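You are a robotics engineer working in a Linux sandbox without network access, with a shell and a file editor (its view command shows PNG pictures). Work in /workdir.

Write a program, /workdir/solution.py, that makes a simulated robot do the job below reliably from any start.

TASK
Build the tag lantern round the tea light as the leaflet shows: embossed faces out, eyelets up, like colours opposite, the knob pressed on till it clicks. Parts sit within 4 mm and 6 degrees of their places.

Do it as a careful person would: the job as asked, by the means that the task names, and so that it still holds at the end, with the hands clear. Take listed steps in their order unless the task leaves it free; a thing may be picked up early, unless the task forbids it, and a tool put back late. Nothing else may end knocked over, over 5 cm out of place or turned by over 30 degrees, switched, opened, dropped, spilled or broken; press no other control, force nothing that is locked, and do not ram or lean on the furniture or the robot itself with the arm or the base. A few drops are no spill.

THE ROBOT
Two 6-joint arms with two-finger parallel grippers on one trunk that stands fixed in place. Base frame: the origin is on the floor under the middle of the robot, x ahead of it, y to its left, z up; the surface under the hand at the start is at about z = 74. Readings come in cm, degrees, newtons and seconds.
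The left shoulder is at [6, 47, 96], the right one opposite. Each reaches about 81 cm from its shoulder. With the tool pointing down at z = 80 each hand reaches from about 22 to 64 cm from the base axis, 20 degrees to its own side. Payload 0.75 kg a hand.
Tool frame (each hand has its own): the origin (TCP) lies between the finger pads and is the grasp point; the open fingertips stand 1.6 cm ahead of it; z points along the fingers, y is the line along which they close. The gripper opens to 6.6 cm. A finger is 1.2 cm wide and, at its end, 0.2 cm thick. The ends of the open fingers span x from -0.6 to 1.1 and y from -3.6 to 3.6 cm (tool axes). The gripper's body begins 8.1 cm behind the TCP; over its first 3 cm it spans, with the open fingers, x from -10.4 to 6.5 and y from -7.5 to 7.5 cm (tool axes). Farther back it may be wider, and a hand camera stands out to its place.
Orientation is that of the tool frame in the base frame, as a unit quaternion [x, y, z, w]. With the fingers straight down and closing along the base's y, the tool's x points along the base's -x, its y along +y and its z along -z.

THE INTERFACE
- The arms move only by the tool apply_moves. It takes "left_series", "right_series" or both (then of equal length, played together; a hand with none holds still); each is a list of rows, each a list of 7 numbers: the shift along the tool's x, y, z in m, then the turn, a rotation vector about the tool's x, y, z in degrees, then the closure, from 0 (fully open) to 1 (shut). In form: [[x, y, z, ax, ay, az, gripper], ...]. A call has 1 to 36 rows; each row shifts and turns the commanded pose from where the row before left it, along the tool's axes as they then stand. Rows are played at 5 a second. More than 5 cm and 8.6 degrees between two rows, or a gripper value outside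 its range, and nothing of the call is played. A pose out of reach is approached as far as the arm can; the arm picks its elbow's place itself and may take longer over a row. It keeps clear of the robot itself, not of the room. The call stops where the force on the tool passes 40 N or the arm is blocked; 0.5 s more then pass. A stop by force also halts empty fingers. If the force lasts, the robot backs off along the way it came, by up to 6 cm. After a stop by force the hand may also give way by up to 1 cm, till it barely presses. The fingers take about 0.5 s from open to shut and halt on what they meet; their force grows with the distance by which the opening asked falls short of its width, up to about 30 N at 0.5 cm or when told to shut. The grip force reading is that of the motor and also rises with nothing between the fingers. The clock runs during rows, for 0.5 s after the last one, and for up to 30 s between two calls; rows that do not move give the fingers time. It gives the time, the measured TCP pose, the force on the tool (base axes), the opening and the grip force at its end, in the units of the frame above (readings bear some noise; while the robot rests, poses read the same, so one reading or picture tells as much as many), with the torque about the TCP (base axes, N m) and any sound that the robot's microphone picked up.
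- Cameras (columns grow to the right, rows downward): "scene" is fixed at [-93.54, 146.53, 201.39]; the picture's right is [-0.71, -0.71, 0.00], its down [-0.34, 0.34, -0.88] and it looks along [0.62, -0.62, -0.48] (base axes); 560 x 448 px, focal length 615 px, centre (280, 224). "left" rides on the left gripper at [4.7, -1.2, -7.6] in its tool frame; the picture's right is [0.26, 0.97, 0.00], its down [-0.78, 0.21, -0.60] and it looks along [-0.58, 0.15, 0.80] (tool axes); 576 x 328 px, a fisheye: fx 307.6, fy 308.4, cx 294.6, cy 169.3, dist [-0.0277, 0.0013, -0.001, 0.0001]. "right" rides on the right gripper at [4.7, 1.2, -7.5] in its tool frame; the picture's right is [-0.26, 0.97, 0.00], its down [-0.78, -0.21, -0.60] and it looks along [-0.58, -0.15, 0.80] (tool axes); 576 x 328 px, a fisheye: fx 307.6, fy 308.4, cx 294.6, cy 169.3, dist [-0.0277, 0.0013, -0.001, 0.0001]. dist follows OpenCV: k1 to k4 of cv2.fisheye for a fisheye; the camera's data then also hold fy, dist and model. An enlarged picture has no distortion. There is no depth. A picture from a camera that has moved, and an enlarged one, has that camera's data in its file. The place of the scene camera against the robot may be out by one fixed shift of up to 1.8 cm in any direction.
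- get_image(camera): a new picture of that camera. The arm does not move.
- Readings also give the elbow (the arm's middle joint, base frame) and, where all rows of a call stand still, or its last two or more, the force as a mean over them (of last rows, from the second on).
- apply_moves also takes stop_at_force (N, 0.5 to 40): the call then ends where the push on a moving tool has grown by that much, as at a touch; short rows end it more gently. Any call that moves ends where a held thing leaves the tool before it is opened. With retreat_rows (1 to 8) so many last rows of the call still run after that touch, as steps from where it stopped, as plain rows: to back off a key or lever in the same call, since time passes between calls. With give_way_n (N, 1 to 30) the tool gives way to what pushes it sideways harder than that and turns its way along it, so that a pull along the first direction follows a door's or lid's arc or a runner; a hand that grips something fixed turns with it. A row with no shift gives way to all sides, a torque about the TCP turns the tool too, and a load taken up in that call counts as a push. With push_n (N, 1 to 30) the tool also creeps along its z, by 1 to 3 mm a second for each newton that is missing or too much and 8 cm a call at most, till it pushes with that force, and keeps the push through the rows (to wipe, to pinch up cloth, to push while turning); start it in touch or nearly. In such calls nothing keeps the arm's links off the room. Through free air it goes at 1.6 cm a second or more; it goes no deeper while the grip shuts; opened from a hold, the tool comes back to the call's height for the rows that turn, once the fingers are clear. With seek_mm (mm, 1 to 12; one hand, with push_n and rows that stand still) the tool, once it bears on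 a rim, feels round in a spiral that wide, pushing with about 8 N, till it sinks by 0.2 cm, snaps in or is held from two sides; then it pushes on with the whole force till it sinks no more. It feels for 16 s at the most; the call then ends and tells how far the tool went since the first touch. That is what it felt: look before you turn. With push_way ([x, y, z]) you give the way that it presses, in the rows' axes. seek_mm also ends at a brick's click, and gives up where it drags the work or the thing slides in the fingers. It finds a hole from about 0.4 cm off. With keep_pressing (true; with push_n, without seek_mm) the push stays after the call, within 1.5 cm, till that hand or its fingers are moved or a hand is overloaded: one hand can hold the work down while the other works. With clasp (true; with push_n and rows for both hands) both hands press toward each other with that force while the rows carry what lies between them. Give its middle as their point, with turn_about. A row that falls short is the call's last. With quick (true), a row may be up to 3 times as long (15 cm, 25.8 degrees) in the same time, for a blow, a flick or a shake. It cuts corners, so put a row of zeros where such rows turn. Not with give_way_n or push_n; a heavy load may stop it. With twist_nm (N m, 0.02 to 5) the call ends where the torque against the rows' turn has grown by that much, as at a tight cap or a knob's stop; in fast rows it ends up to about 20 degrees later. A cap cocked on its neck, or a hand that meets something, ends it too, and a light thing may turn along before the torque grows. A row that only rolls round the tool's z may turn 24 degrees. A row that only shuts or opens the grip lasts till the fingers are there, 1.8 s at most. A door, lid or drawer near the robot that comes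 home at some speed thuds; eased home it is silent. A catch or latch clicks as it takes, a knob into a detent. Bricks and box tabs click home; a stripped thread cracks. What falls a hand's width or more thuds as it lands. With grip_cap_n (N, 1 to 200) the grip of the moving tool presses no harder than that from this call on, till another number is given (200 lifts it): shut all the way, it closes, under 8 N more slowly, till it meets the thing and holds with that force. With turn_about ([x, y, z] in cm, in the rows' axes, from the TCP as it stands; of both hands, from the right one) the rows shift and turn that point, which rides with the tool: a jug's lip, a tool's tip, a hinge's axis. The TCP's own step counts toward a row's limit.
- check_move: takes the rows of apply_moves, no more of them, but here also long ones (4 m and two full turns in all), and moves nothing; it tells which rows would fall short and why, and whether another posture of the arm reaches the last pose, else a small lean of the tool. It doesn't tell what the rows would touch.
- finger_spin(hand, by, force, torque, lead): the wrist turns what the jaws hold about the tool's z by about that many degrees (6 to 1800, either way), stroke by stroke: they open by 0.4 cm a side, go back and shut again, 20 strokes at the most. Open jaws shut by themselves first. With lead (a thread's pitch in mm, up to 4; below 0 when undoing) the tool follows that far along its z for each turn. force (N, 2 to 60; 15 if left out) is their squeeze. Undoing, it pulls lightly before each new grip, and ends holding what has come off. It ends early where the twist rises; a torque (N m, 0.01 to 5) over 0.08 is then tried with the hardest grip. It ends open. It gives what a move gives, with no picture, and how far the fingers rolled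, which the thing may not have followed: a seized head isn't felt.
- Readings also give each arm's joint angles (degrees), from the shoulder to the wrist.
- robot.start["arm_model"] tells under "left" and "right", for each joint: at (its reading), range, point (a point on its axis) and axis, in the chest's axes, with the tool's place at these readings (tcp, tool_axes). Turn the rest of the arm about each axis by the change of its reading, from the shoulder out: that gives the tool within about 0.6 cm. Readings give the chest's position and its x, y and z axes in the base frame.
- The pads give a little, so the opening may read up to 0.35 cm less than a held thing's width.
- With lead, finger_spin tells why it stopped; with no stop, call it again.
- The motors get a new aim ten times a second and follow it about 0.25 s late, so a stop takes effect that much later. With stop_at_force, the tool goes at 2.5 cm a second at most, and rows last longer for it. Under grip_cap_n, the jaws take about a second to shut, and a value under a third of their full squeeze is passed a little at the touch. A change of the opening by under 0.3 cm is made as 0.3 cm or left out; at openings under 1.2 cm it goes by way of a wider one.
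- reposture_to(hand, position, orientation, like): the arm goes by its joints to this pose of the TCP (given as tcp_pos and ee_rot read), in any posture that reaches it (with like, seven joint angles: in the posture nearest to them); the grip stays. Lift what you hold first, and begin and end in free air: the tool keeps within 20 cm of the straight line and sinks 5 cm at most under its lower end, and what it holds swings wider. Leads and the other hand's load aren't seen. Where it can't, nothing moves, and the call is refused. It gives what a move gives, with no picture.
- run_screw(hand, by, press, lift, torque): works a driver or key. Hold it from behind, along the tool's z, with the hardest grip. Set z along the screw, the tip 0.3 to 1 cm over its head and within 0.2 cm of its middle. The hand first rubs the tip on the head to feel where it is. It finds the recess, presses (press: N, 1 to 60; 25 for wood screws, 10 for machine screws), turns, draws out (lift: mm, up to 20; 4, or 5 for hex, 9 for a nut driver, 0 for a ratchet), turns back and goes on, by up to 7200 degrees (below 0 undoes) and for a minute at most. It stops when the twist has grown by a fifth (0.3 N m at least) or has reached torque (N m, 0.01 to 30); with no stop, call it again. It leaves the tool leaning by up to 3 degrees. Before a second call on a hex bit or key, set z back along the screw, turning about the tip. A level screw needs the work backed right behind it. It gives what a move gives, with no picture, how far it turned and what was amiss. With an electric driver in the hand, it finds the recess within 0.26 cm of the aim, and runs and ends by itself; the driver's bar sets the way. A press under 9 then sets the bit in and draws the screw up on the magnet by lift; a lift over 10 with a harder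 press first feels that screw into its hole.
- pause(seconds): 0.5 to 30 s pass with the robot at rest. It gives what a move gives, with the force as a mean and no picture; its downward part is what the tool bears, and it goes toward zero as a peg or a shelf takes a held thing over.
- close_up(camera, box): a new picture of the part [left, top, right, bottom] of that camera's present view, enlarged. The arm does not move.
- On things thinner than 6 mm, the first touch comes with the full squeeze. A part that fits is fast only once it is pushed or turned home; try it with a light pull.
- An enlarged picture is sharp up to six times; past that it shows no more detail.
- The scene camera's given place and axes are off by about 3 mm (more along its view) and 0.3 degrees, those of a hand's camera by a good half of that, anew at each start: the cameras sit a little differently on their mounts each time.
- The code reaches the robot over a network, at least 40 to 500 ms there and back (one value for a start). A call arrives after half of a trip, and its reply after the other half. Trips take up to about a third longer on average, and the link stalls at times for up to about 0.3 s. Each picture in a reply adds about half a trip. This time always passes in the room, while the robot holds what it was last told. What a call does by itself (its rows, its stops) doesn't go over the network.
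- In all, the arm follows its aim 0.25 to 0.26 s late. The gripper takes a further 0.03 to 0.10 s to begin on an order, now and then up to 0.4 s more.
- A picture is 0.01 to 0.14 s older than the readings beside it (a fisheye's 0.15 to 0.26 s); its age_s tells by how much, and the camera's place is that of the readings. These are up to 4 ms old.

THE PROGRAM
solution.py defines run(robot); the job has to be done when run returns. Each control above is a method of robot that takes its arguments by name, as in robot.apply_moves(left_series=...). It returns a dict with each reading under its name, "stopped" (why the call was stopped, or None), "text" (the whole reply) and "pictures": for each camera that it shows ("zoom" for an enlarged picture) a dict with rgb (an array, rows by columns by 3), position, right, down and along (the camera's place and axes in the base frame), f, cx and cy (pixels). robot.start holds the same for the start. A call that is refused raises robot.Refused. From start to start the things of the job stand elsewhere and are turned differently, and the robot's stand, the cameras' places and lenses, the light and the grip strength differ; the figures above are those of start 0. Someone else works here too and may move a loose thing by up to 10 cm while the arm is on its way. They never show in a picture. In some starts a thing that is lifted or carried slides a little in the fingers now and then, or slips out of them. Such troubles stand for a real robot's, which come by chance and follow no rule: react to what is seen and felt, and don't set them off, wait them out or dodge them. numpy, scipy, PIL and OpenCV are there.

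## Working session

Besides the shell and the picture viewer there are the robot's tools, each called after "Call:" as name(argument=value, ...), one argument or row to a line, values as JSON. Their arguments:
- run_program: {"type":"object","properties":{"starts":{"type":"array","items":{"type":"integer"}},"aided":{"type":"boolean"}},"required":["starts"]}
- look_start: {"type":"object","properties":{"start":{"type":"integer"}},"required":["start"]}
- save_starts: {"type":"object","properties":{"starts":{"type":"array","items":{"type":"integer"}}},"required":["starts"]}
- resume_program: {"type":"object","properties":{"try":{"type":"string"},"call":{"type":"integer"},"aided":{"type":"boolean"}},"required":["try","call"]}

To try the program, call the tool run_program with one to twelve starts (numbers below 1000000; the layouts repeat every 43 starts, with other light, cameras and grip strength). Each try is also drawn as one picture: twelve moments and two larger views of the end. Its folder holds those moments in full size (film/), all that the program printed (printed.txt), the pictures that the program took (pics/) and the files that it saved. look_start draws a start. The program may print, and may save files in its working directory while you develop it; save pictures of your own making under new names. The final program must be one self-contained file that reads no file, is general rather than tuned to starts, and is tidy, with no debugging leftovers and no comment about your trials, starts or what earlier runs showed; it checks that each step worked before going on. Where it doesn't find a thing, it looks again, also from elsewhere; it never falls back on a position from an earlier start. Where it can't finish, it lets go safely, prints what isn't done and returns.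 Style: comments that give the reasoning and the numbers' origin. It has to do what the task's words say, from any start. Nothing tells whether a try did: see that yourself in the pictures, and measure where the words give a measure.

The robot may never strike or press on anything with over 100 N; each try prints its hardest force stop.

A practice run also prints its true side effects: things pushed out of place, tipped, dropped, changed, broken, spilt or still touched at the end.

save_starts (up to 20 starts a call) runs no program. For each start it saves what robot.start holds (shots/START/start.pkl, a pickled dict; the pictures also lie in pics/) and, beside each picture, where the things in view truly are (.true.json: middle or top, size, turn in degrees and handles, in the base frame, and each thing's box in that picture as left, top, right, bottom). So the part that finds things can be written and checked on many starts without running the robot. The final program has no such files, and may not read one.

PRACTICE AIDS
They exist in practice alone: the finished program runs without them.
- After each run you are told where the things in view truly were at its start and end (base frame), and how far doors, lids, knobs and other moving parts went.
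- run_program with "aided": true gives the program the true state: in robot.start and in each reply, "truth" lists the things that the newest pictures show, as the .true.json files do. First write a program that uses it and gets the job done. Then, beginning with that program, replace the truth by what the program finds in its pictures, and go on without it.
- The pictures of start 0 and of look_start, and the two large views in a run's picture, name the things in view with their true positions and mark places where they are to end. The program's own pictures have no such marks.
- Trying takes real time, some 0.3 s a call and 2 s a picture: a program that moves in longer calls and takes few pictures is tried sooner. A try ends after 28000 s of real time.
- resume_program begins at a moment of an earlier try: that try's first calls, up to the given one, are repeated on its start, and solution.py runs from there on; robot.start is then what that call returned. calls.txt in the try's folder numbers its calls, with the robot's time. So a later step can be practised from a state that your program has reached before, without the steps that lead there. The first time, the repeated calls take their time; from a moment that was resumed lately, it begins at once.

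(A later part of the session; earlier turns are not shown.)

Call:
run_program(
  starts=[628,629,630,631,632,633,634,635,636,637,638,639],
)

```text
start 628: the program ran to its end; ended at 1063 s after 691 calls; force stops 0; side effects: none; picture: runs/062_start628/film.png
truly, at the start (base frame, cm): lantern foot middle [57.0, -2.0, 75.1], turned -118.0 degrees; battery tea light middle [43.5, 12.6, 76.6], turned 82.0 degrees; grooved post middle [58.9, 32.6, 81.5], turned -97.0 degrees; grooved post middle [58.1, 26.6, 81.5], turned -97.0 degrees; grooved post middle [57.4, 20.7, 81.5], turned -97.0 degrees; grooved post middle [56.7, 14.7, 81.5], turned -97.0 degrees; pink pierced tag middle [54.0, -21.7, 80.2], turned -87.0 degrees; teal pierced tag middle [54.7, -32.7, 80.2], turned -87.0 degrees; pink pierced tag middle [60.7, -32.3, 80.2], turned -87.0 degrees; teal pierced tag middle [60.0, -21.3, 80.2], turned -87.0 degrees; lantern top frame middle [49.4, 32.1, 76.1], turned -143.0 degrees; copper roof middle [35.5, -21.9, 77.1], turned -132.0 degrees; roof knob middle [50.9, -40.2, 75.9], turned -55.0 degrees; lantern tag board middle [50.3, -27.4, 75.5], turned -87.0 degrees
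truly, at the end (base frame, cm): lantern foot middle [37.7, -7.2, 75.1], turned -80.0 degrees; grooved post middle [34.1, -4.5, 81.3], turned -170.0 degrees; grooved post middle [40.4, -3.5, 81.3], turned -170.0 degrees; grooved post middle [35.2, -10.8, 81.3], turned -170.0 degrees; grooved post middle [41.4, -9.7, 81.3], turned -170.0 degrees; teal pierced tag middle [37.3, -4.0, 81.6], turned -170.0 degrees; pink pierced tag middle [34.6, -7.6, 81.6], turned -81.0 degrees; teal pierced tag middle [38.3, -10.2, 81.6], turned 10.0 degrees; lantern top frame middle [37.8, -7.2, 87.7], turned 99.0 degrees; copper roof middle [37.9, -7.2, 90.0], turned -171.0 degrees; roof knob middle [37.9, -7.2, 92.9], turned -15.0 degrees; lantern tag board middle [50.1, -27.5, 75.5], turned -87.0 degrees; lantern post board middle [48.9, 24.8, 75.1], turned -97.0 degrees
The lantern is built.

start 629: the program ran to its end; ended at 1712 s after 1019 calls; force stops 0; side effects: none; picture: runs/062_start629/film.png
truly, at the start (base frame, cm): lantern foot middle [40.5, -0.3, 75.1], turned -148.0 degrees; battery tea light middle [36.8, 15.9, 76.6], turned -101.0 degrees; grooved post middle [53.4, 34.0, 81.5], turned -86.0 degrees; grooved post middle [53.9, 28.0, 81.5], turned -86.0 degrees; grooved post middle [54.3, 22.1, 81.5], turned -86.0 degrees; grooved post middle [54.8, 16.1, 81.5], turned -86.0 degrees; pink pierced tag middle [46.1, -22.7, 80.2], turned -89.0 degrees; teal pierced tag middle [46.2, -33.7, 80.2], turned -89.0 degrees; pink pierced tag middle [52.2, -33.7, 80.2], turned -89.0 degrees; teal pierced tag middle [52.1, -22.7, 80.2], turned -89.0 degrees; lantern top frame middle [42.4, 34.7, 75.8], turned 10.0 degrees; copper roof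 middle [31.9, -14.0, 77.1], turned -59.0 degrees; roof knob middle [47.9, -43.2, 75.1], turned -122.0 degrees; lantern tag board middle [42.2, -28.3, 75.5], turned -89.0 degrees; lantern post board middle [45.6, 24.4, 75.1], turned -86.0 degrees
truly, at the end (base frame, cm): lantern foot middle [34.5, -6.3, 75.1], turned -168.0 degrees; grooved post middle [30.8, -3.8, 81.3], turned -168.0 degrees; grooved post middle [37.0, -2.5, 81.3], turned -168.0 degrees; grooved post middle [32.1, -10.0, 81.3], turned -168.0 degrees; grooved post middle [38.3, -8.7, 81.3], turned -168.0 degrees; pink pierced tag middle [37.6, -5.6, 81.6], turned 103.0 degrees; teal pierced tag middle [35.3, -9.4, 81.6], turned 12.0 degrees; pink pierced tag middle [31.4, -6.9, 81.6], turned -78.0 degrees; teal pierced tag middle [33.9, -3.2, 81.6], turned -168.0 degrees; lantern top frame middle [34.6, -6.3, 87.7], turned 12.0 degrees; copper roof middle [34.7, -6.4, 90.0], turned -78.0 degrees; roof knob middle [34.7, -6.4, 92.9], turned -111.0 degrees; lantern tag board middle [42.1, -28.3, 75.5], turned -90.0 degrees; lantern post board middle [45.3, 24.3, 75.1], turned -85.0 degrees
The lantern is built.

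start 630: the program ran to its end; ended at 1249 s after 718 calls; force stops 0; side effects: none; picture: runs/062_start630/film.png
truly, at the start (base frame, cm): lantern foot middle [48.1, 2.7, 75.1], turned 140.0 degrees; battery tea light middle [44.3, 21.6, 76.6], turned -73.0 degrees; grooved post middle [53.5, 35.5, 81.5], turned -90.0 degrees; grooved post middle [53.5, 29.5, 81.5], turned -90.0 degrees; grooved post middle [53.5, 23.5, 81.5], turned -90.0 degrees; grooved post middle [53.5, 17.5, 81.5], turned -90.0 degrees; pink pierced tag middle [46.1, -20.8, 80.2], turned -79.0 degrees; teal pierced tag middle [48.2, -31.6, 80.2], turned -79.0 degrees; pink pierced tag middle [54.1, -30.5, 80.2], turned -79.0 degrees; teal pierced tag middle [52.0, -19.7, 80.2], turned -79.0 degrees; lantern top frame middle [42.6, 32.1, 76.1], turned 59.0 degrees; copper roof middle [35.7, -14.6, 77.4], turned 137.0 degrees; roof knob middle [49.9, -38.5, 75.9], turned -44.0 degrees; lantern tag board middle [43.2, -26.9, 75.5], turned -79.0 degrees; lantern post board middle [45.0, 26.5, 75.1], turned -90.0 degrees
truly, at the end (base frame, cm): lantern foot middle [35.4, -6.9, 75.1], turned 99.0 degrees; grooved post middle [31.8, -4.2, 81.3], turned -81.0 degrees; grooved post middle [38.1, -3.3, 81.3], turned -171.0 degrees; grooved post middle [32.8, -10.5, 81.3], turned -171.0 degrees; grooved post middle [39.0, -9.5, 81.3], turned -171.0 degrees; teal pierced tag middle [35.9, -9.9, 81.6], turned 9.0 degrees; pink pierced tag middle [32.3, -7.3, 81.6], turned -82.0 degrees; teal pierced tag middle [35.0, -3.7, 81.6], turned -171.0 degrees; lantern top frame middle [35.4, -6.9, 87.7], turned -81.0 degrees; copper roof middle [35.5, -7.0, 90.0], turned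 -171.0 degrees; roof knob middle [35.5, -7.0, 92.9], turned 58.0 degrees; lantern post board middle [44.8, 26.4, 75.1], turned -90.0 degrees; lantern tag board middle [43.0, -27.0, 75.5], turned -80.0 degrees
The lantern is built.

start 631: the program ran to its end; ended at 1420 s after 773 calls; force stops 0; side effects: none; picture: runs/062_start631/film.png
truly, at the start (base frame, cm): lantern foot middle [39.1, -8.3, 75.1], turned -149.0 degrees; battery tea light middle [44.4, 2.9, 76.6], turned 143.0 degrees; grooved post middle [55.0, 25.2, 81.5], turned -85.0 degrees; grooved post middle [55.6, 19.2, 81.5], turned -85.0 degrees; grooved post middle [56.1, 13.2, 81.5], turned -85.0 degrees; grooved post middle [56.6, 7.3, 81.5], turned -85.0 degrees; pink pierced tag middle [47.4, -31.3, 80.2], turned -87.0 degrees; teal pierced tag middle [48.1, -42.2, 80.2], turned -87.0 degrees; pink pierced tag middle [54.1, -41.9, 80.2], turned -87.0 degrees; teal pierced tag middle [53.4, -30.9, 80.2], turned -87.0 degrees; lantern top frame middle [41.1, 26.8, 75.8], turned 16.0 degrees; copper roof middle [32.4, -26.5, 77.5], turned -178.0 degrees; roof knob middle [38.4, -52.9, 75.1], turned 154.0 degrees; lantern post board middle [47.4, 15.5, 75.1], turned -85.0 degrees; lantern tag board middle [43.8, -37.0, 75.5], turned -87.0 degrees
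truly, at the end (base frame, cm): lantern foot middle [35.2, -5.9, 75.1], turned -170.0 degrees; grooved post middle [31.6, -3.4, 81.3], turned -170.0 degrees; grooved post middle [37.8, -2.2, 81.3], turned -170.0 degrees; grooved post middle [32.7, -9.6, 81.3], turned -170.0 degrees; grooved post middle [38.9, -8.5, 81.3], turned -170.0 degrees; teal pierced tag middle [35.8, -9.1, 81.6], turned 10.0 degrees; pink pierced tag middle [32.2, -6.4, 81.6], turned -80.0 degrees; teal pierced tag middle [34.7, -2.8, 81.6], turned -170.0 degrees; lantern top frame middle [35.2, -5.9, 87.7], turned 100.0 degrees; copper roof middle [35.2, -6.0, 90.0], turned -170.0 degrees; roof knob middle [35.2, -6.0, 92.9], turned 167.0 degrees; lantern tag board middle [43.5, -37.0, 75.5], turned -87.0 degrees; lantern post board middle [47.1, 15.4, 75.1], turned -85.0 degrees
The lantern is built.

start 632: the program ran to its end; ended at 1246 s after 765 calls; force stops 0; side effects: none; picture: runs/062_start632/film.png
truly, at the start (base frame, cm): lantern foot middle [47.4, -0.1, 75.1], turned 140.0 degrees; battery tea light middle [46.4, 14.7, 76.6], turned 146.0 degrees; grooved post middle [56.6, 35.5, 81.5], turned -91.0 degrees; grooved post middle [56.4, 29.5, 81.5], turned -91.0 degrees; grooved post middle [56.3, 23.5, 81.5], turned -91.0 degrees; grooved post middle [56.1, 17.5, 81.5], turned -91.0 degrees; pink pierced tag middle [47.8, -20.3, 80.2], turned -86.0 degrees; teal pierced tag middle [48.5, -31.2, 80.2], turned -86.0 degrees; pink pierced tag middle [54.5, -30.9, 80.2], turned -86.0 degrees; teal pierced tag middle [53.8, -19.9, 80.2], turned -86.0 degrees; lantern top frame middle [42.4, 28.6, 76.1], turned 90.0 degrees; copper roof middle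 [30.3, -34.3, 77.2], turned 47.0 degrees; roof knob middle [47.6, -43.4, 75.1], turned 46.0 degrees; lantern tag board middle [44.1, -26.0, 75.5], turned -86.0 degrees
truly, at the end (base frame, cm): lantern foot middle [34.4, -6.2, 75.1], turned 103.0 degrees; grooved post middle [30.6, -3.8, 81.3], turned -167.0 degrees; grooved post middle [36.8, -2.3, 81.3], turned -167.0 degrees; grooved post middle [32.0, -9.9, 81.3], turned -167.0 degrees; grooved post middle [38.2, -8.5, 81.3], turned -167.0 degrees; pink pierced tag middle [35.1, -9.2, 81.6], turned 13.0 degrees; teal pierced tag middle [37.5, -5.5, 81.6], turned 103.0 degrees; pink pierced tag middle [33.7, -3.1, 81.6], turned -167.0 degrees; teal pierced tag middle [31.4, -6.9, 81.6], turned -77.0 degrees; lantern top frame middle [34.5, -6.2, 87.7], turned 103.0 degrees; copper roof middle [34.5, -6.2, 90.0], turned 13.0 degrees; roof knob middle [34.5, -6.2, 92.9], turned -166.0 degrees; lantern tag board middle [44.0, -26.0, 75.5], turned -87.0 degrees; lantern post board middle [47.6, 26.7, 75.1], turned -91.0 degrees
The lantern is built.

start 633: the program ran to its end; ended at 1155 s after 774 calls; force stops 0; side effects: none; picture: runs/062_start633/film.png
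truly, at the start (base frame, cm): lantern foot middle [42.6, -4.4, 75.1], turned -9.0 degrees; battery tea light middle [33.3, 14.9, 76.3], turned 133.0 degrees; grooved post middle [56.3, 32.2, 81.5], turned -107.0 degrees; grooved post middle [54.6, 26.5, 81.5], turned -107.0 degrees; grooved post middle [52.8, 20.8, 81.5], turned -107.0 degrees; grooved post middle [51.0, 15.0, 81.5], turned -107.0 degrees; pink pierced tag middle [49.0, -23.0, 80.2], turned -90.0 degrees; teal pierced tag middle [49.0, -34.0, 80.2], turned -90.0 degrees; pink pierced tag middle [55.0, -34.0, 80.2], turned -90.0 degrees; teal pierced tag middle [55.0, -23.0, 80.2], turned -90.0 degrees; lantern top frame middle [43.0, 38.2, 76.0], turned 151.0 degrees; copper roof middle [31.2, -20.7, 77.3], turned 32.0 degrees; roof knob middle [50.3, -40.1, 75.9], turned 178.0 degrees; lantern tag board middle [45.0, -28.5, 75.5], turned -90.0 degrees; lantern post board middle [45.6, 26.1, 75.1], turned -107.0 degrees; lantern leaflet middle [76.4, -8.6, 87.3], turned -88.0 degrees
truly, at the end (base frame, cm): lantern foot middle [36.3, -5.6, 75.1], turned 12.0 degrees; battery tea light middle [36.3, -5.6, 77.5], turned 176.0 degrees; grooved post middle [32.6, -3.1, 81.3], turned -168.0 degrees; grooved post middle [38.8, -1.9, 81.3], turned -168.0 degrees; grooved post middle [33.9, -9.3, 81.3], turned -169.0 degrees; grooved post middle [40.1, -8.0, 81.3], turned -168.0 degrees; teal pierced tag middle [37.0, -8.6, 81.6], turned 12.0 degrees; pink pierced tag middle [33.2, -6.2, 81.6], turned -79.0 degrees; teal pierced tag middle [35.7, -2.4, 81.6], turned -169.0 degrees; lantern top frame middle [36.4, -5.6, 87.7], turned 101.0 degrees; copper roof middle [36.3, -5.7, 90.0], turned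 11.0 degrees; roof knob middle [36.3, -5.7, 92.9], turned -112.0 degrees; lantern tag board middle [45.0, -28.5, 75.5], turned -90.0 degrees; lantern post board middle [45.3, 26.0, 75.1], turned -108.0 degrees
The lantern is built.

start 634: the program ran to its end; ended at 1515 s after 913 calls; force stops 0; side effects: none; picture: runs/062_start634/film.png
truly, at the start (base frame, cm): lantern foot middle [39.0, -8.6, 75.1], turned -64.0 degrees; battery tea light middle [40.8, 19.5, 76.6], turned -94.0 degrees; grooved post middle [56.6, 30.5, 81.5], turned -91.0 degrees; grooved post middle [56.5, 24.5, 81.5], turned -91.0 degrees; grooved post middle [56.4, 18.5, 81.5], turned -91.0 degrees; grooved post middle [56.2, 12.5, 81.5], turned -91.0 degrees; pink pierced tag middle [47.4, -27.9, 80.2], turned -84.0 degrees; teal pierced tag middle [48.5, -38.8, 80.2], turned -84.0 degrees; pink pierced tag middle [54.5, -38.2, 80.2], turned -84.0 degrees; teal pierced tag middle [53.4, -27.3, 80.2], turned -84.0 degrees; lantern top frame middle [46.1, 36.5, 75.4], turned -116.0 degrees; copper roof middle [40.2, -22.4, 77.4], turned -162.0 degrees; roof knob middle [51.7, -43.0, 75.9], turned 145.0 degrees; lantern tag board middle [44.0, -33.7, 75.5], turned -84.0 degrees; lantern post board middle [47.9, 21.7, 75.1], turned -91.0 degrees; lantern leaflet middle [73.9, -3.9, 87.3], turned -93.0 degrees
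truly, at the end (base frame, cm): lantern foot middle [35.7, -5.8, 75.1], turned -80.0 degrees; grooved post middle [32.1, -3.2, 81.3], turned -170.0 degrees; grooved post middle [38.3, -2.1, 81.3], turned -170.0 degrees; grooved post middle [33.1, -9.4, 81.3], turned -170.0 degrees; grooved post middle [39.4, -8.3, 81.3], turned -170.0 degrees; teal pierced tag middle [36.3, -8.9, 81.6], turned 10.0 degrees; pink pierced tag middle [32.6, -6.3, 81.6], turned -80.0 degrees; teal pierced tag middle [35.2, -2.6, 81.6], turned -170.0 degrees; lantern top frame middle [35.8, -5.7, 87.7], turned -170.0 degrees; copper roof middle [35.9, -5.8, 90.0], turned -80.0 degrees; roof knob middle [35.9, -5.8, 92.9], turned -146.0 degrees; lantern tag board middle [43.8, -33.8, 75.5], turned -85.0 degrees; lantern post board middle [47.5, 21.7, 75.1], turned -92.0 degrees
The lantern is built.

start 635: the program ran to its end; ended at 1195 s after 701 calls; force stops 0; side effects: none; picture: runs/062_start635/film.png
truly, at the start (base frame, cm): lantern foot middle [37.4, -1.1, 75.1], turned -10.0 degrees; battery tea light middle [30.2, 21.2, 76.6], turned -158.0 degrees; grooved post middle [49.5, 35.2, 81.5], turned -88.0 degrees; grooved post middle [49.7, 29.2, 81.5], turned -88.0 degrees; grooved post middle [50.0, 23.2, 81.5], turned -88.0 degrees; grooved post middle [50.2, 17.2, 81.5], turned -88.0 degrees; pink pierced tag middle [44.2, -21.3, 80.2], turned -88.0 degrees; teal pierced tag middle [44.6, -32.3, 80.2], turned -88.0 degrees; pink pierced tag middle [50.6, -32.1, 80.2], turned -88.0 degrees; teal pierced tag middle [50.2, -21.1, 80.2], turned -88.0 degrees; lantern top frame middle [36.9, 34.8, 76.0], turned -94.0 degrees; copper roof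 middle [30.1, -16.3, 77.5], turned -85.0 degrees; roof knob middle [46.3, -37.7, 75.9], turned -8.0 degrees; lantern post board middle [41.3, 25.8, 75.1], turned -88.0 degrees; lantern tag board middle [40.4, -26.9, 75.5], turned -88.0 degrees; lantern leaflet middle [68.7, -3.1, 87.3], turned -85.0 degrees
truly, at the end (base frame, cm): lantern foot middle [35.0, -5.2, 75.1], turned 9.0 degrees; battery tea light middle [35.1, -5.3, 77.5], turned -131.0 degrees; grooved post middle [31.4, -2.6, 81.3], turned -81.0 degrees; grooved post middle [37.7, -1.6, 81.3], turned -170.0 degrees; grooved post middle [32.4, -8.9, 81.3], turned -171.0 degrees; grooved post middle [38.7, -7.8, 81.3], turned -171.0 degrees; teal pierced tag middle [35.6, -8.4, 81.6], turned 9.0 degrees; pink pierced tag middle [31.9, -5.7, 81.6], turned -81.0 degrees; teal pierced tag middle [34.6, -2.2, 81.6], turned -171.0 degrees; lantern top frame middle [35.1, -5.2, 87.7], turned -81.0 degrees; copper roof middle [35.1, -5.3, 90.0], turned -171.0 degrees; roof knob middle [35.1, -5.3, 92.9], turned 64.0 degrees; lantern tag board middle [40.3, -26.9, 75.5], turned -88.0 degrees; lantern post board middle [40.9, 25.8, 75.1], turned -88.0 degrees
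The lantern is built.

start 636: the program ran to its end; ended at 1114 s after 719 calls; force stops 0; side effects: none; picture: runs/062_start636/film.png
truly, at the start (base frame, cm): lantern foot middle [39.5, -2.6, 75.1], turned -34.0 degrees; battery tea light middle [41.4, 20.3, 76.6], turned 13.0 degrees; grooved post middle [56.4, 32.2, 81.5], turned -91.0 degrees; grooved post middle [56.2, 26.2, 81.5], turned -91.0 degrees; grooved post middle [56.1, 20.2, 81.5], turned -91.0 degrees; grooved post middle [56.0, 14.2, 81.5], turned -91.0 degrees; pink pierced tag middle [48.9, -21.0, 80.2], turned -96.0 degrees; teal pierced tag middle [47.8, -32.0, 80.2], turned -96.0 degrees; pink pierced tag middle [53.7, -32.6, 80.2], turned -96.0 degrees; teal pierced tag middle [54.9, -21.6, 80.2], turned -96.0 degrees; lantern top frame middle [44.8, 31.1, 76.1], turned 72.0 degrees; copper roof middle [35.3, -37.8, 77.4], turned -170.0 degrees; roof knob middle [43.8, -42.7, 75.1], turned 100.0 degrees; lantern tag board middle [44.3, -26.1, 75.5], turned -96.0 degrees; lantern post board middle [47.7, 23.3, 75.1], turned -91.0 degrees
truly, at the end (base frame, cm): lantern foot middle [35.0, -4.8, 75.1], turned 11.0 degrees; grooved post middle [31.3, -2.3, 81.3], turned -170.0 degrees; grooved post middle [37.5, -1.1, 81.3], turned -170.0 degrees; grooved post middle [32.5, -8.5, 81.3], turned -170.0 degrees; grooved post middle [38.7, -7.3, 81.3], turned -170.0 degrees; pink pierced tag middle [31.9, -5.4, 81.6], turned -79.0 degrees; teal pierced tag middle [35.6, -8.0, 81.6], turned 11.0 degrees; pink pierced tag middle [38.1, -4.3, 81.6], turned 101.0 degrees; teal pierced tag middle [34.5, -1.6, 81.6], turned -169.0 degrees; lantern top frame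 middle [35.1, -4.9, 87.7], turned 100.0 degrees; copper roof middle [35.1, -4.9, 90.0], turned -170.0 degrees; roof knob middle [35.1, -4.9, 92.9], turned 108.0 degrees; lantern tag board middle [44.0, -26.1, 75.5], turned -96.0 degrees; lantern post board middle [47.4, 23.3, 75.1], turned -91.0 degrees
frame: the frame has slipped out of the fingers; trying again
The lantern is built.

start 637: the program ran to its end; ended at 1136 s after 723 calls; force stops 0; side effects: none; picture: runs/062_start637/film.png
truly, at the start (base frame, cm): lantern foot middle [53.0, 1.7, 75.1], turned -7.0 degrees; battery tea light middle [48.5, 21.6, 76.6], turned -43.0 degrees; grooved post middle [56.1, 32.9, 81.5], turned -96.0 degrees; grooved post middle [55.5, 27.0, 81.5], turned -96.0 degrees; grooved post middle [54.9, 21.0, 81.5], turned -96.0 degrees; grooved post middle [54.3, 15.0, 81.5], turned -96.0 degrees; pink pierced tag middle [48.1, -20.2, 80.2], turned -91.0 degrees; teal pierced tag middle [47.9, -31.2, 80.2], turned -91.0 degrees; pink pierced tag middle [53.9, -31.3, 80.2], turned -91.0 degrees; teal pierced tag middle [54.1, -20.3, 80.2], turned -91.0 degrees; lantern top frame middle [46.0, 31.7, 76.1], turned -24.0 degrees; copper roof middle [34.7, -15.2, 77.5], turned 159.0 degrees; roof knob middle [48.4, -37.1, 75.9], turned 85.0 degrees; lantern tag board middle [44.0, -25.7, 75.5], turned -91.0 degrees; lantern post board middle [46.7, 24.9, 75.1], turned -96.0 degrees; lantern leaflet middle [75.8, 6.1, 87.3], turned -96.0 degrees
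truly, at the end (base frame, cm): lantern foot middle [35.2, -6.0, 75.1], turned 8.0 degrees; grooved post middle [31.7, -3.3, 81.3], turned -172.0 degrees; grooved post middle [37.9, -2.4, 81.3], turned -172.0 degrees; grooved post middle [32.6, -9.6, 81.3], turned -172.0 degrees; grooved post middle [38.8, -8.6, 81.3], turned -171.0 degrees; teal pierced tag middle [35.7, -9.1, 81.6], turned 9.0 degrees; pink pierced tag middle [32.1, -6.4, 81.6], turned -82.0 degrees; teal pierced tag middle [34.8, -2.9, 81.6], turned -172.0 degrees; lantern top frame middle [35.3, -6.0, 87.7], turned -172.0 degrees; copper roof middle [35.3, -6.1, 90.0], turned 98.0 degrees; roof knob middle [35.3, -6.1, 92.9], turned 94.0 degrees; lantern tag board middle [43.3, -25.8, 75.5], turned -91.0 degrees; lantern post board middle [46.3, 24.6, 75.1], turned -96.0 degrees
The lantern is built.

start 638: the program ran to its end; ended at 1475 s after 739 calls; force stops 0; side effects: none; picture: runs/062_start638/film.png
truly, at the start (base frame, cm): lantern foot middle [39.0, -2.7, 75.1], turned -20.0 degrees; battery tea light middle [41.7, 14.6, 76.6], turned 79.0 degrees; grooved post middle [52.3, 34.9, 81.5], turned -90.0 degrees; grooved post middle [52.3, 28.9, 81.5], turned -90.0 degrees; grooved post middle [52.3, 22.9, 81.5], turned -90.0 degrees; grooved post middle [52.3, 16.9, 81.5], turned -90.0 degrees; pink pierced tag middle [49.5, -21.6, 80.2], turned -92.0 degrees; teal pierced tag middle [49.2, -32.6, 80.2], turned -92.0 degrees; pink pierced tag middle [55.2, -32.8, 80.2], turned -92.0 degrees; teal pierced tag middle [55.5, -21.8, 80.2], turned -92.0 degrees; lantern top frame middle [44.7, 31.6, 75.9], turned -82.0 degrees; copper roof middle [33.0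, -18.6, 77.4], turned 165.0 degrees; roof knob middle [48.8, -38.5, 75.9], turned 88.0 degrees; lantern tag board middle [45.4, -27.0, 75.5], turned -92.0 degrees; lantern post board middle [43.8, 26.0, 75.1], turned -90.0 degrees
truly, at the end (base frame, cm): lantern foot middle [34.7, -5.0, 75.1], turned 11.0 degrees; grooved post middle [31.0, -2.5, 81.3], turned -169.0 degrees; grooved post middle [37.2, -1.3, 81.3], turned -168.0 degrees; grooved post middle [32.2, -8.7, 81.3], turned -169.0 degrees; grooved post middle [38.4, -7.5, 81.3], turned -169.0 degrees; teal pierced tag middle [35.3, -8.1, 81.6], turned 11.0 degrees; pink pierced tag middle [31.6, -5.6, 81.6], turned -79.0 degrees; teal pierced tag middle [34.2, -1.9, 81.6], turned -169.0 degrees; lantern top frame middle [34.8, -5.0, 87.7], turned -169.0 degrees; copper roof middle [34.8, -5.0, 90.0], turned -169.0 degrees; roof knob middle [34.8, -5.0, 92.9], turned 68.0 degrees; lantern tag board middle [45.3, -27.0, 75.5], turned -92.0 degrees; lantern post board middle [43.4, 25.9, 75.1], turned -90.0 degrees
The lantern is built.

start 639: the program ran to its end; ended at 1287 s after 720 calls; force stops 0; side effects: none; picture: runs/062_start639/film.png
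truly, at the start (base frame, cm): lantern foot middle [52.4, -9.2, 75.1], turned 79.0 degrees; battery tea light middle [39.7, 12.3, 76.6], turned -19.0 degrees; grooved post middle [56.5, 29.0, 81.5], turned -92.0 degrees; grooved post middle [56.3, 23.0, 81.5], turned -92.0 degrees; grooved post middle [56.1, 17.0, 81.5], turned -92.0 degrees; grooved post middle [55.9, 11.0, 81.5], turned -92.0 degrees; pink pierced tag middle [49.0, -28.0, 80.2], turned -90.0 degrees; teal pierced tag middle [49.0, -39.0, 80.2], turned -90.0 degrees; pink pierced tag middle [55.0, -39.0, 80.2], turned -90.0 degrees; teal pierced tag middle [55.0, -28.0, 80.2], turned -90.0 degrees; lantern top frame middle [42.8, 32.4, 75.8], turned -25.0 degrees; copper roof middle [35.2, -22.9, 77.5], turned -55.0 degrees; roof knob middle [50.6, -44.5, 75.9], turned -36.0 degrees; lantern tag board middle [45.0, -33.5, 75.5], turned -90.0 degrees; inking leaflet middle [68.1, 86.0, 85.3], turned -90.0 degrees
truly, at the end (base frame, cm): lantern foot middle [35.1, -5.7, 75.1], turned 102.0 degrees; grooved post middle [31.3, -3.3, 81.3], turned -169.0 degrees; grooved post middle [37.5, -2.0, 81.3], turned -168.0 degrees; grooved post middle [32.6, -9.5, 81.3], turned -168.0 degrees; grooved post middle [38.8, -8.2, 81.3], turned -168.0 degrees; teal pierced tag middle [35.7, -8.8, 81.6], turned 11.0 degrees; pink pierced tag middle [32.0, -6.4, 81.6], turned -79.0 degrees; teal pierced tag middle [34.4, -2.7, 81.6], turned -169.0 degrees; lantern top frame middle [35.1, -5.7, 87.7], turned -78.0 degrees; copper roof middle [35.2, -5.8, 90.0], turned -78.0 degrees; roof knob middle [35.2, -5.8, 92.9], turned 63.0 degrees; lantern tag board middle [44.8, -33.5, 75.5], turned -90.0 degrees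; lantern post board middle [47.5, 20.2, 75.1], turned -92.0 degrees
frame: the post sticks aslant in its socket; trying again
The lantern is built.
```

```bash
cd /workdir; cat chk/ends.py; python chk/ends.py 062; ls runs/062_start639 | head -20; ls chk
```

```text
import sys, glob, json, cv2, numpy as np
run=sys.argv[1]
tiles=[]
for d in sorted(glob.glob(f'runs/{run}_start*'), key=lambda d:int(d.split('start')[1])):
    f=sorted(glob.glob(d+'/film/*.png'))[-1]
    im=cv2.imread(f)
    h,w=im.shape[:2]
    c=im[int(h*0.30):int(h*0.66), int(w*0.50):int(w*0.74)]
    c=cv2.resize(c,None,fx=320/c.shape[0],fy=320/c.shape[0],interpolation=cv2.INTER_CUBIC)
    cv2.putText(c,d.split('start')[1],(4,16),0,0.6,(0,255,255),2)
    tiles.append(c)
cols=6
h=max(t.shape[0] for t in tiles); w=max(t.shape[1] for t in tiles)
M=np.zeros((h*((len(tiles)+cols-1)//cols),w*cols,3),np.uint8)
for k,t in enumerate(tiles):
    r,c=divmod(k,cols); M[r*h:r*h+t.shape[0],c*w:c*w+t.shape[1]]=t
cv2.imwrite(f'chk/ends_{run}.png',M); print(M.shape)
(640, 2040, 3)
calls.txt
film
film.png
pics
printed.txt
solution.py
ends.py
ends_053.png
ends_062.png
four.py
four_053.png
four_053b.png
inside.py
inside_053.png
r.png
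```

View /workdir/chk/ends_062.png

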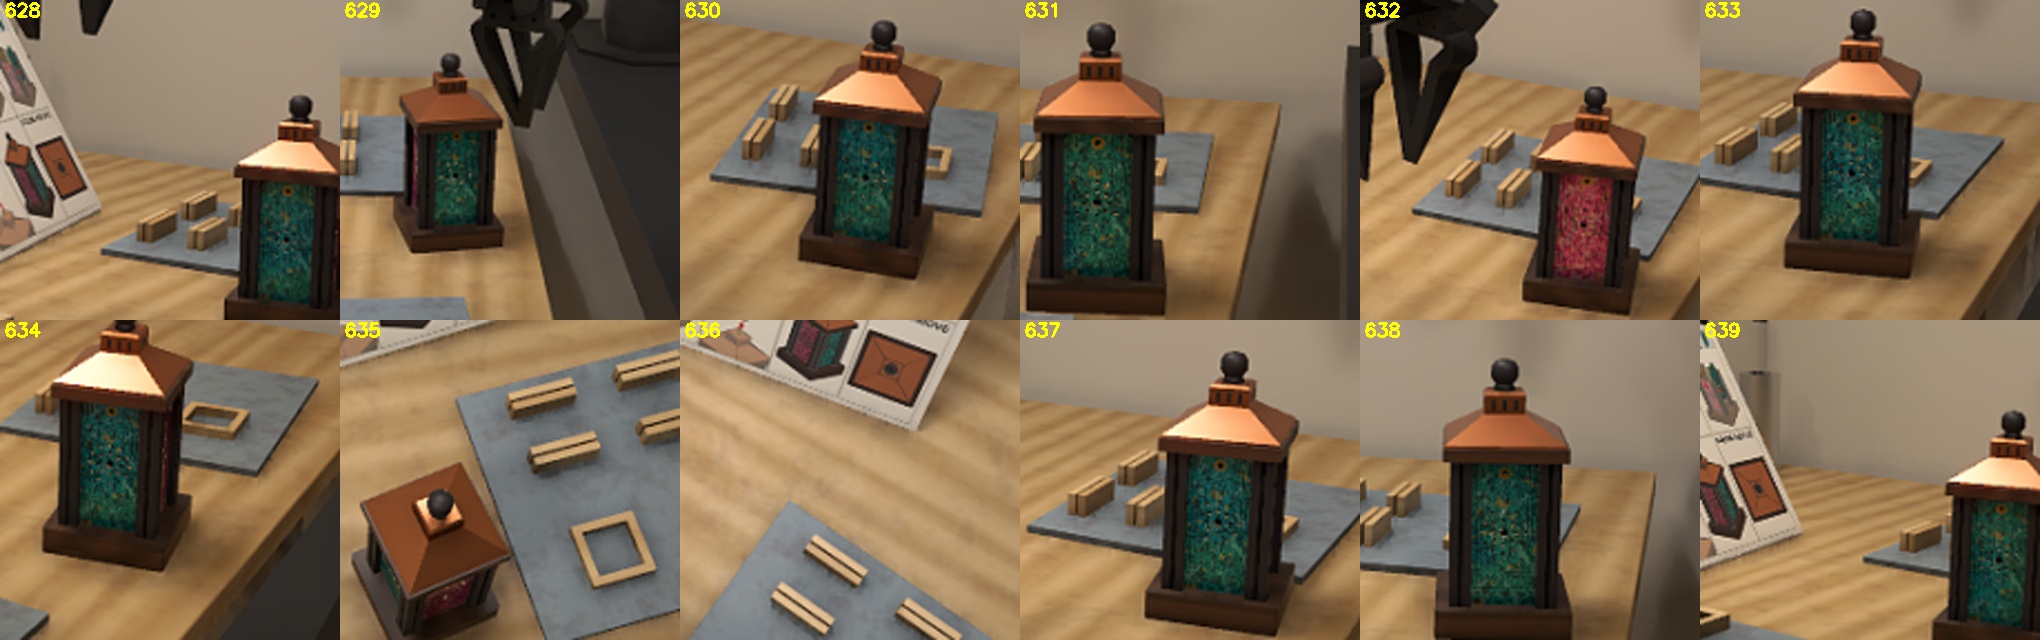

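View /workdir/runs/062_start639/film.png

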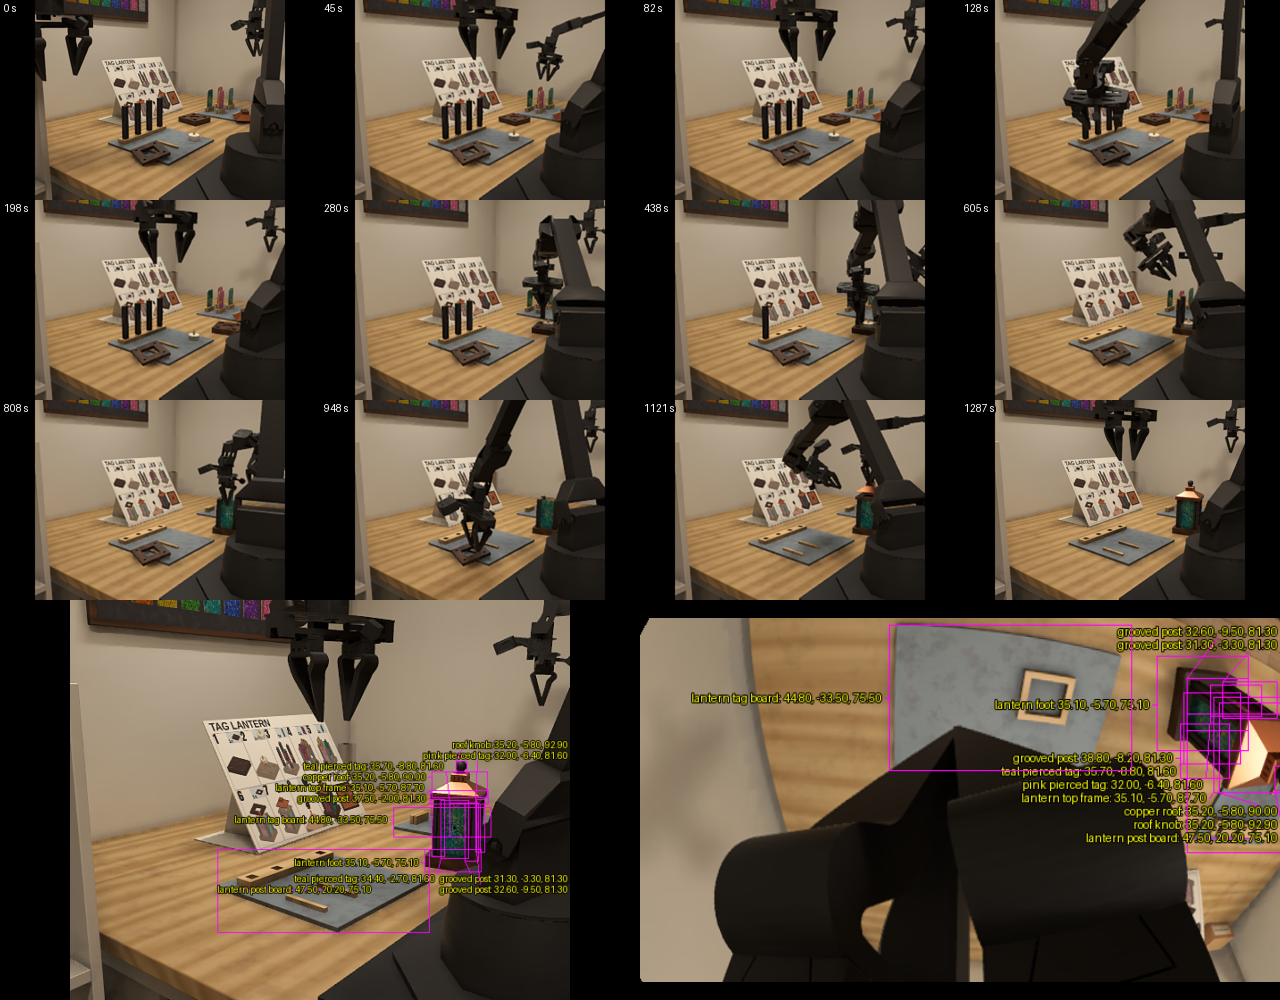

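```bash
cd /workdir; cat chk/four.py; echo ------; cat chk/inside.py; for s in $(seq 628 639); do echo -n "$s: "; grep -c -i click runs/062_start$s/calls.txt; done; tail -5 runs/062_start639/calls.txt | cut -c1-300
```

```text
import sys, glob, json, cv2, numpy as np
run=sys.argv[1]
feet={int(a.split(':')[0]):tuple(map(float,a.split(':')[1].split(','))) for a in sys.argv[2:]}
A=[]
def tile(im,label):
    k=330/max(im.shape[:2]); im=cv2.resize(im,None,fx=k,fy=k,interpolation=cv2.INTER_AREA)
    t=np.zeros((330,330,3),np.uint8); t[:im.shape[0],:im.shape[1]]=np.clip(255*(im/255.)**0.7,0,255)
    cv2.putText(t,label,(4,16),0,0.55,(0,255,255),2); return t
for s,(fx,fy) in feet.items():
    d=f'runs/{run}_start{s}'; rows=[]
    for j in sorted(glob.glob(d+'/pics/*_zoom.json'), key=lambda f:int(f.split('/')[-1].split('_')[0])):
        c=json.load(open(j)); p=np.array(c['position']); R=np.array([c['right'],c['down'],c['along']])
        l=R@(np.array([fx,fy,87.0])-p)
        if l[2]<5 or np.linalg.norm(l)>36: continue
        rows.append((int(j.split('/')[-1].split('_')[0]),(p[2]-87)/np.linalg.norm(l),j))
    # the frame is watched from a low angle; the last steep side view before that shows the four tags
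    first_low=next(i for i,r in enumerate(rows) if 0.1<r[1]<0.45 and r[0]>0.6*rows[-1][0])
    n,_,j=rows[first_low-4]
    A.append(tile(cv2.imread(j[:-4]+'png'),f'{s} #{n}'))
cols=6
while len(A)%cols: A.append(np.zeros_like(A[0]))
cv2.imwrite(f'chk/four_{run}.png',np.vstack([np.hstack(A[i:i+cols]) for i in range(0,len(A),cols)]))
------
import sys, glob, json, cv2, numpy as np, subprocess
run=sys.argv[1]
feet={int(a.split(':')[0]):tuple(map(float,a.split(':')[1].split(','))) for a in sys.argv[2:]}
A,B=[],[]
def tile(im,label):
    k=330/max(im.shape[:2]); im=cv2.resize(im,None,fx=k,fy=k,interpolation=cv2.INTER_AREA)
    t=np.zeros((330,330,3),np.uint8); t[:im.shape[0],:im.shape[1]]=np.clip(im.astype(float)*1.35,0,255)
    cv2.putText(t,label,(4,16),0,0.55,(0,255,255),2); return t
for s,(fx,fy) in feet.items():
    d=f'runs/{run}_start{s}'
    last_light=None; rows=[]
    for j in sorted(glob.glob(d+'/pics/*_zoom.json'), key=lambda f:int(f.split('/')[-1].split('_')[0])):
        c=json.load(open(j)); p=np.array(c['position']); R=np.array([c['right'],c['down'],c['along']])
        im=cv2.imread(j[:-4]+'png'); h,w=im.shape[:2]
        def uv(P):
            l=R@(np.array(P)-p); return l[:2]/max(l[2],1e-3)*c['f']+[c['cx'],c['cy']], l
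        u,l=uv([fx,fy,78.0])
        if l[2]<5 or np.linalg.norm(l)>36 or not(0.1*w<u[0]<0.9*w and 0.1*h<u[1]<0.9*h): continue
        r=int(2.2/l[2]*c['f']); patch=im[max(0,int(u[1])-r):int(u[1])+r,max(0,int(u[0])-r):int(u[0])+r].astype(float)
        white=((patch[...,0]>0.6*patch[...,2])&(patch.min(-1)>95)).mean()
        f=im.astype(float)
        pink=((f[...,1]<0.55*f[...,2])&(f[...,0]>f[...,1])&(f[...,2]>40)).mean()
        teal=((f[...,1]>1.3*f[...,2]+8)).mean()
        rows.append((int(j.split('/')[-1].split('_')[0]),white,pink,teal,j))
    # the last picture that shows the tea light with pink tags but before a teal one covers it
    late=[r for r in rows if r[2]>0.006 and r[0]>0.45*rows[-1][0]]
    good=[r for r in late if r[1]>0.12] or sorted(late,key=lambda r:r[1])
    n,_,_,_,j=good[-1]
    A.append(tile(cv2.imread(j[:-4]+'png'),f'{s} #{n}'))
cols=6
while len(A)%cols: A.append(np.zeros_like(A[0]))
cv2.imwrite(f'chk/inside_{run}.png',np.vstack([np.hstack(A[i:i+cols]) for i in range(0,len(A),cols)]))
628: 0
629: 0
630: 0
631: 0
632: 0
633: 0
634: 0
635: 0
636: 0
637: 0
638: 0
639: 0
716 1276.5 s apply_moves
717 1277.6 s apply_moves
718 1279.8 s apply_moves
719 1285.7 s apply_moves
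720 1287.1 s apply_moves
```

```bash
cd /workdir; F="628:37.7,-7.2 629:34.5,-6.3 630:35.4,-6.9 631:35.2,-5.9 632:34.4,-6.2 633:36.3,-5.6 634:35.7,-5.8 635:35.0,-5.2 636:35.0,-4.8 637:35.2,-6.0 638:34.7,-5.0 639:35.1,-5.7"; python chk/four.py 062 $F; python chk/inside.py 062 $F; ls chk; ls runs/062_start636/film
```

```text
ends.py
ends_053.png
ends_062.png
four.py
four_053.png
four_053b.png
four_062.png
inside.py
inside_053.png
inside_062.png
r.png
00_0s.png
01_40s.png
02_74s.png
03_123s.png
04_176s.png
05_261s.png
06_370s.png
07_526s.png
08_726s.png
09_853s.png
10_997s.png
11_1114s.png
```

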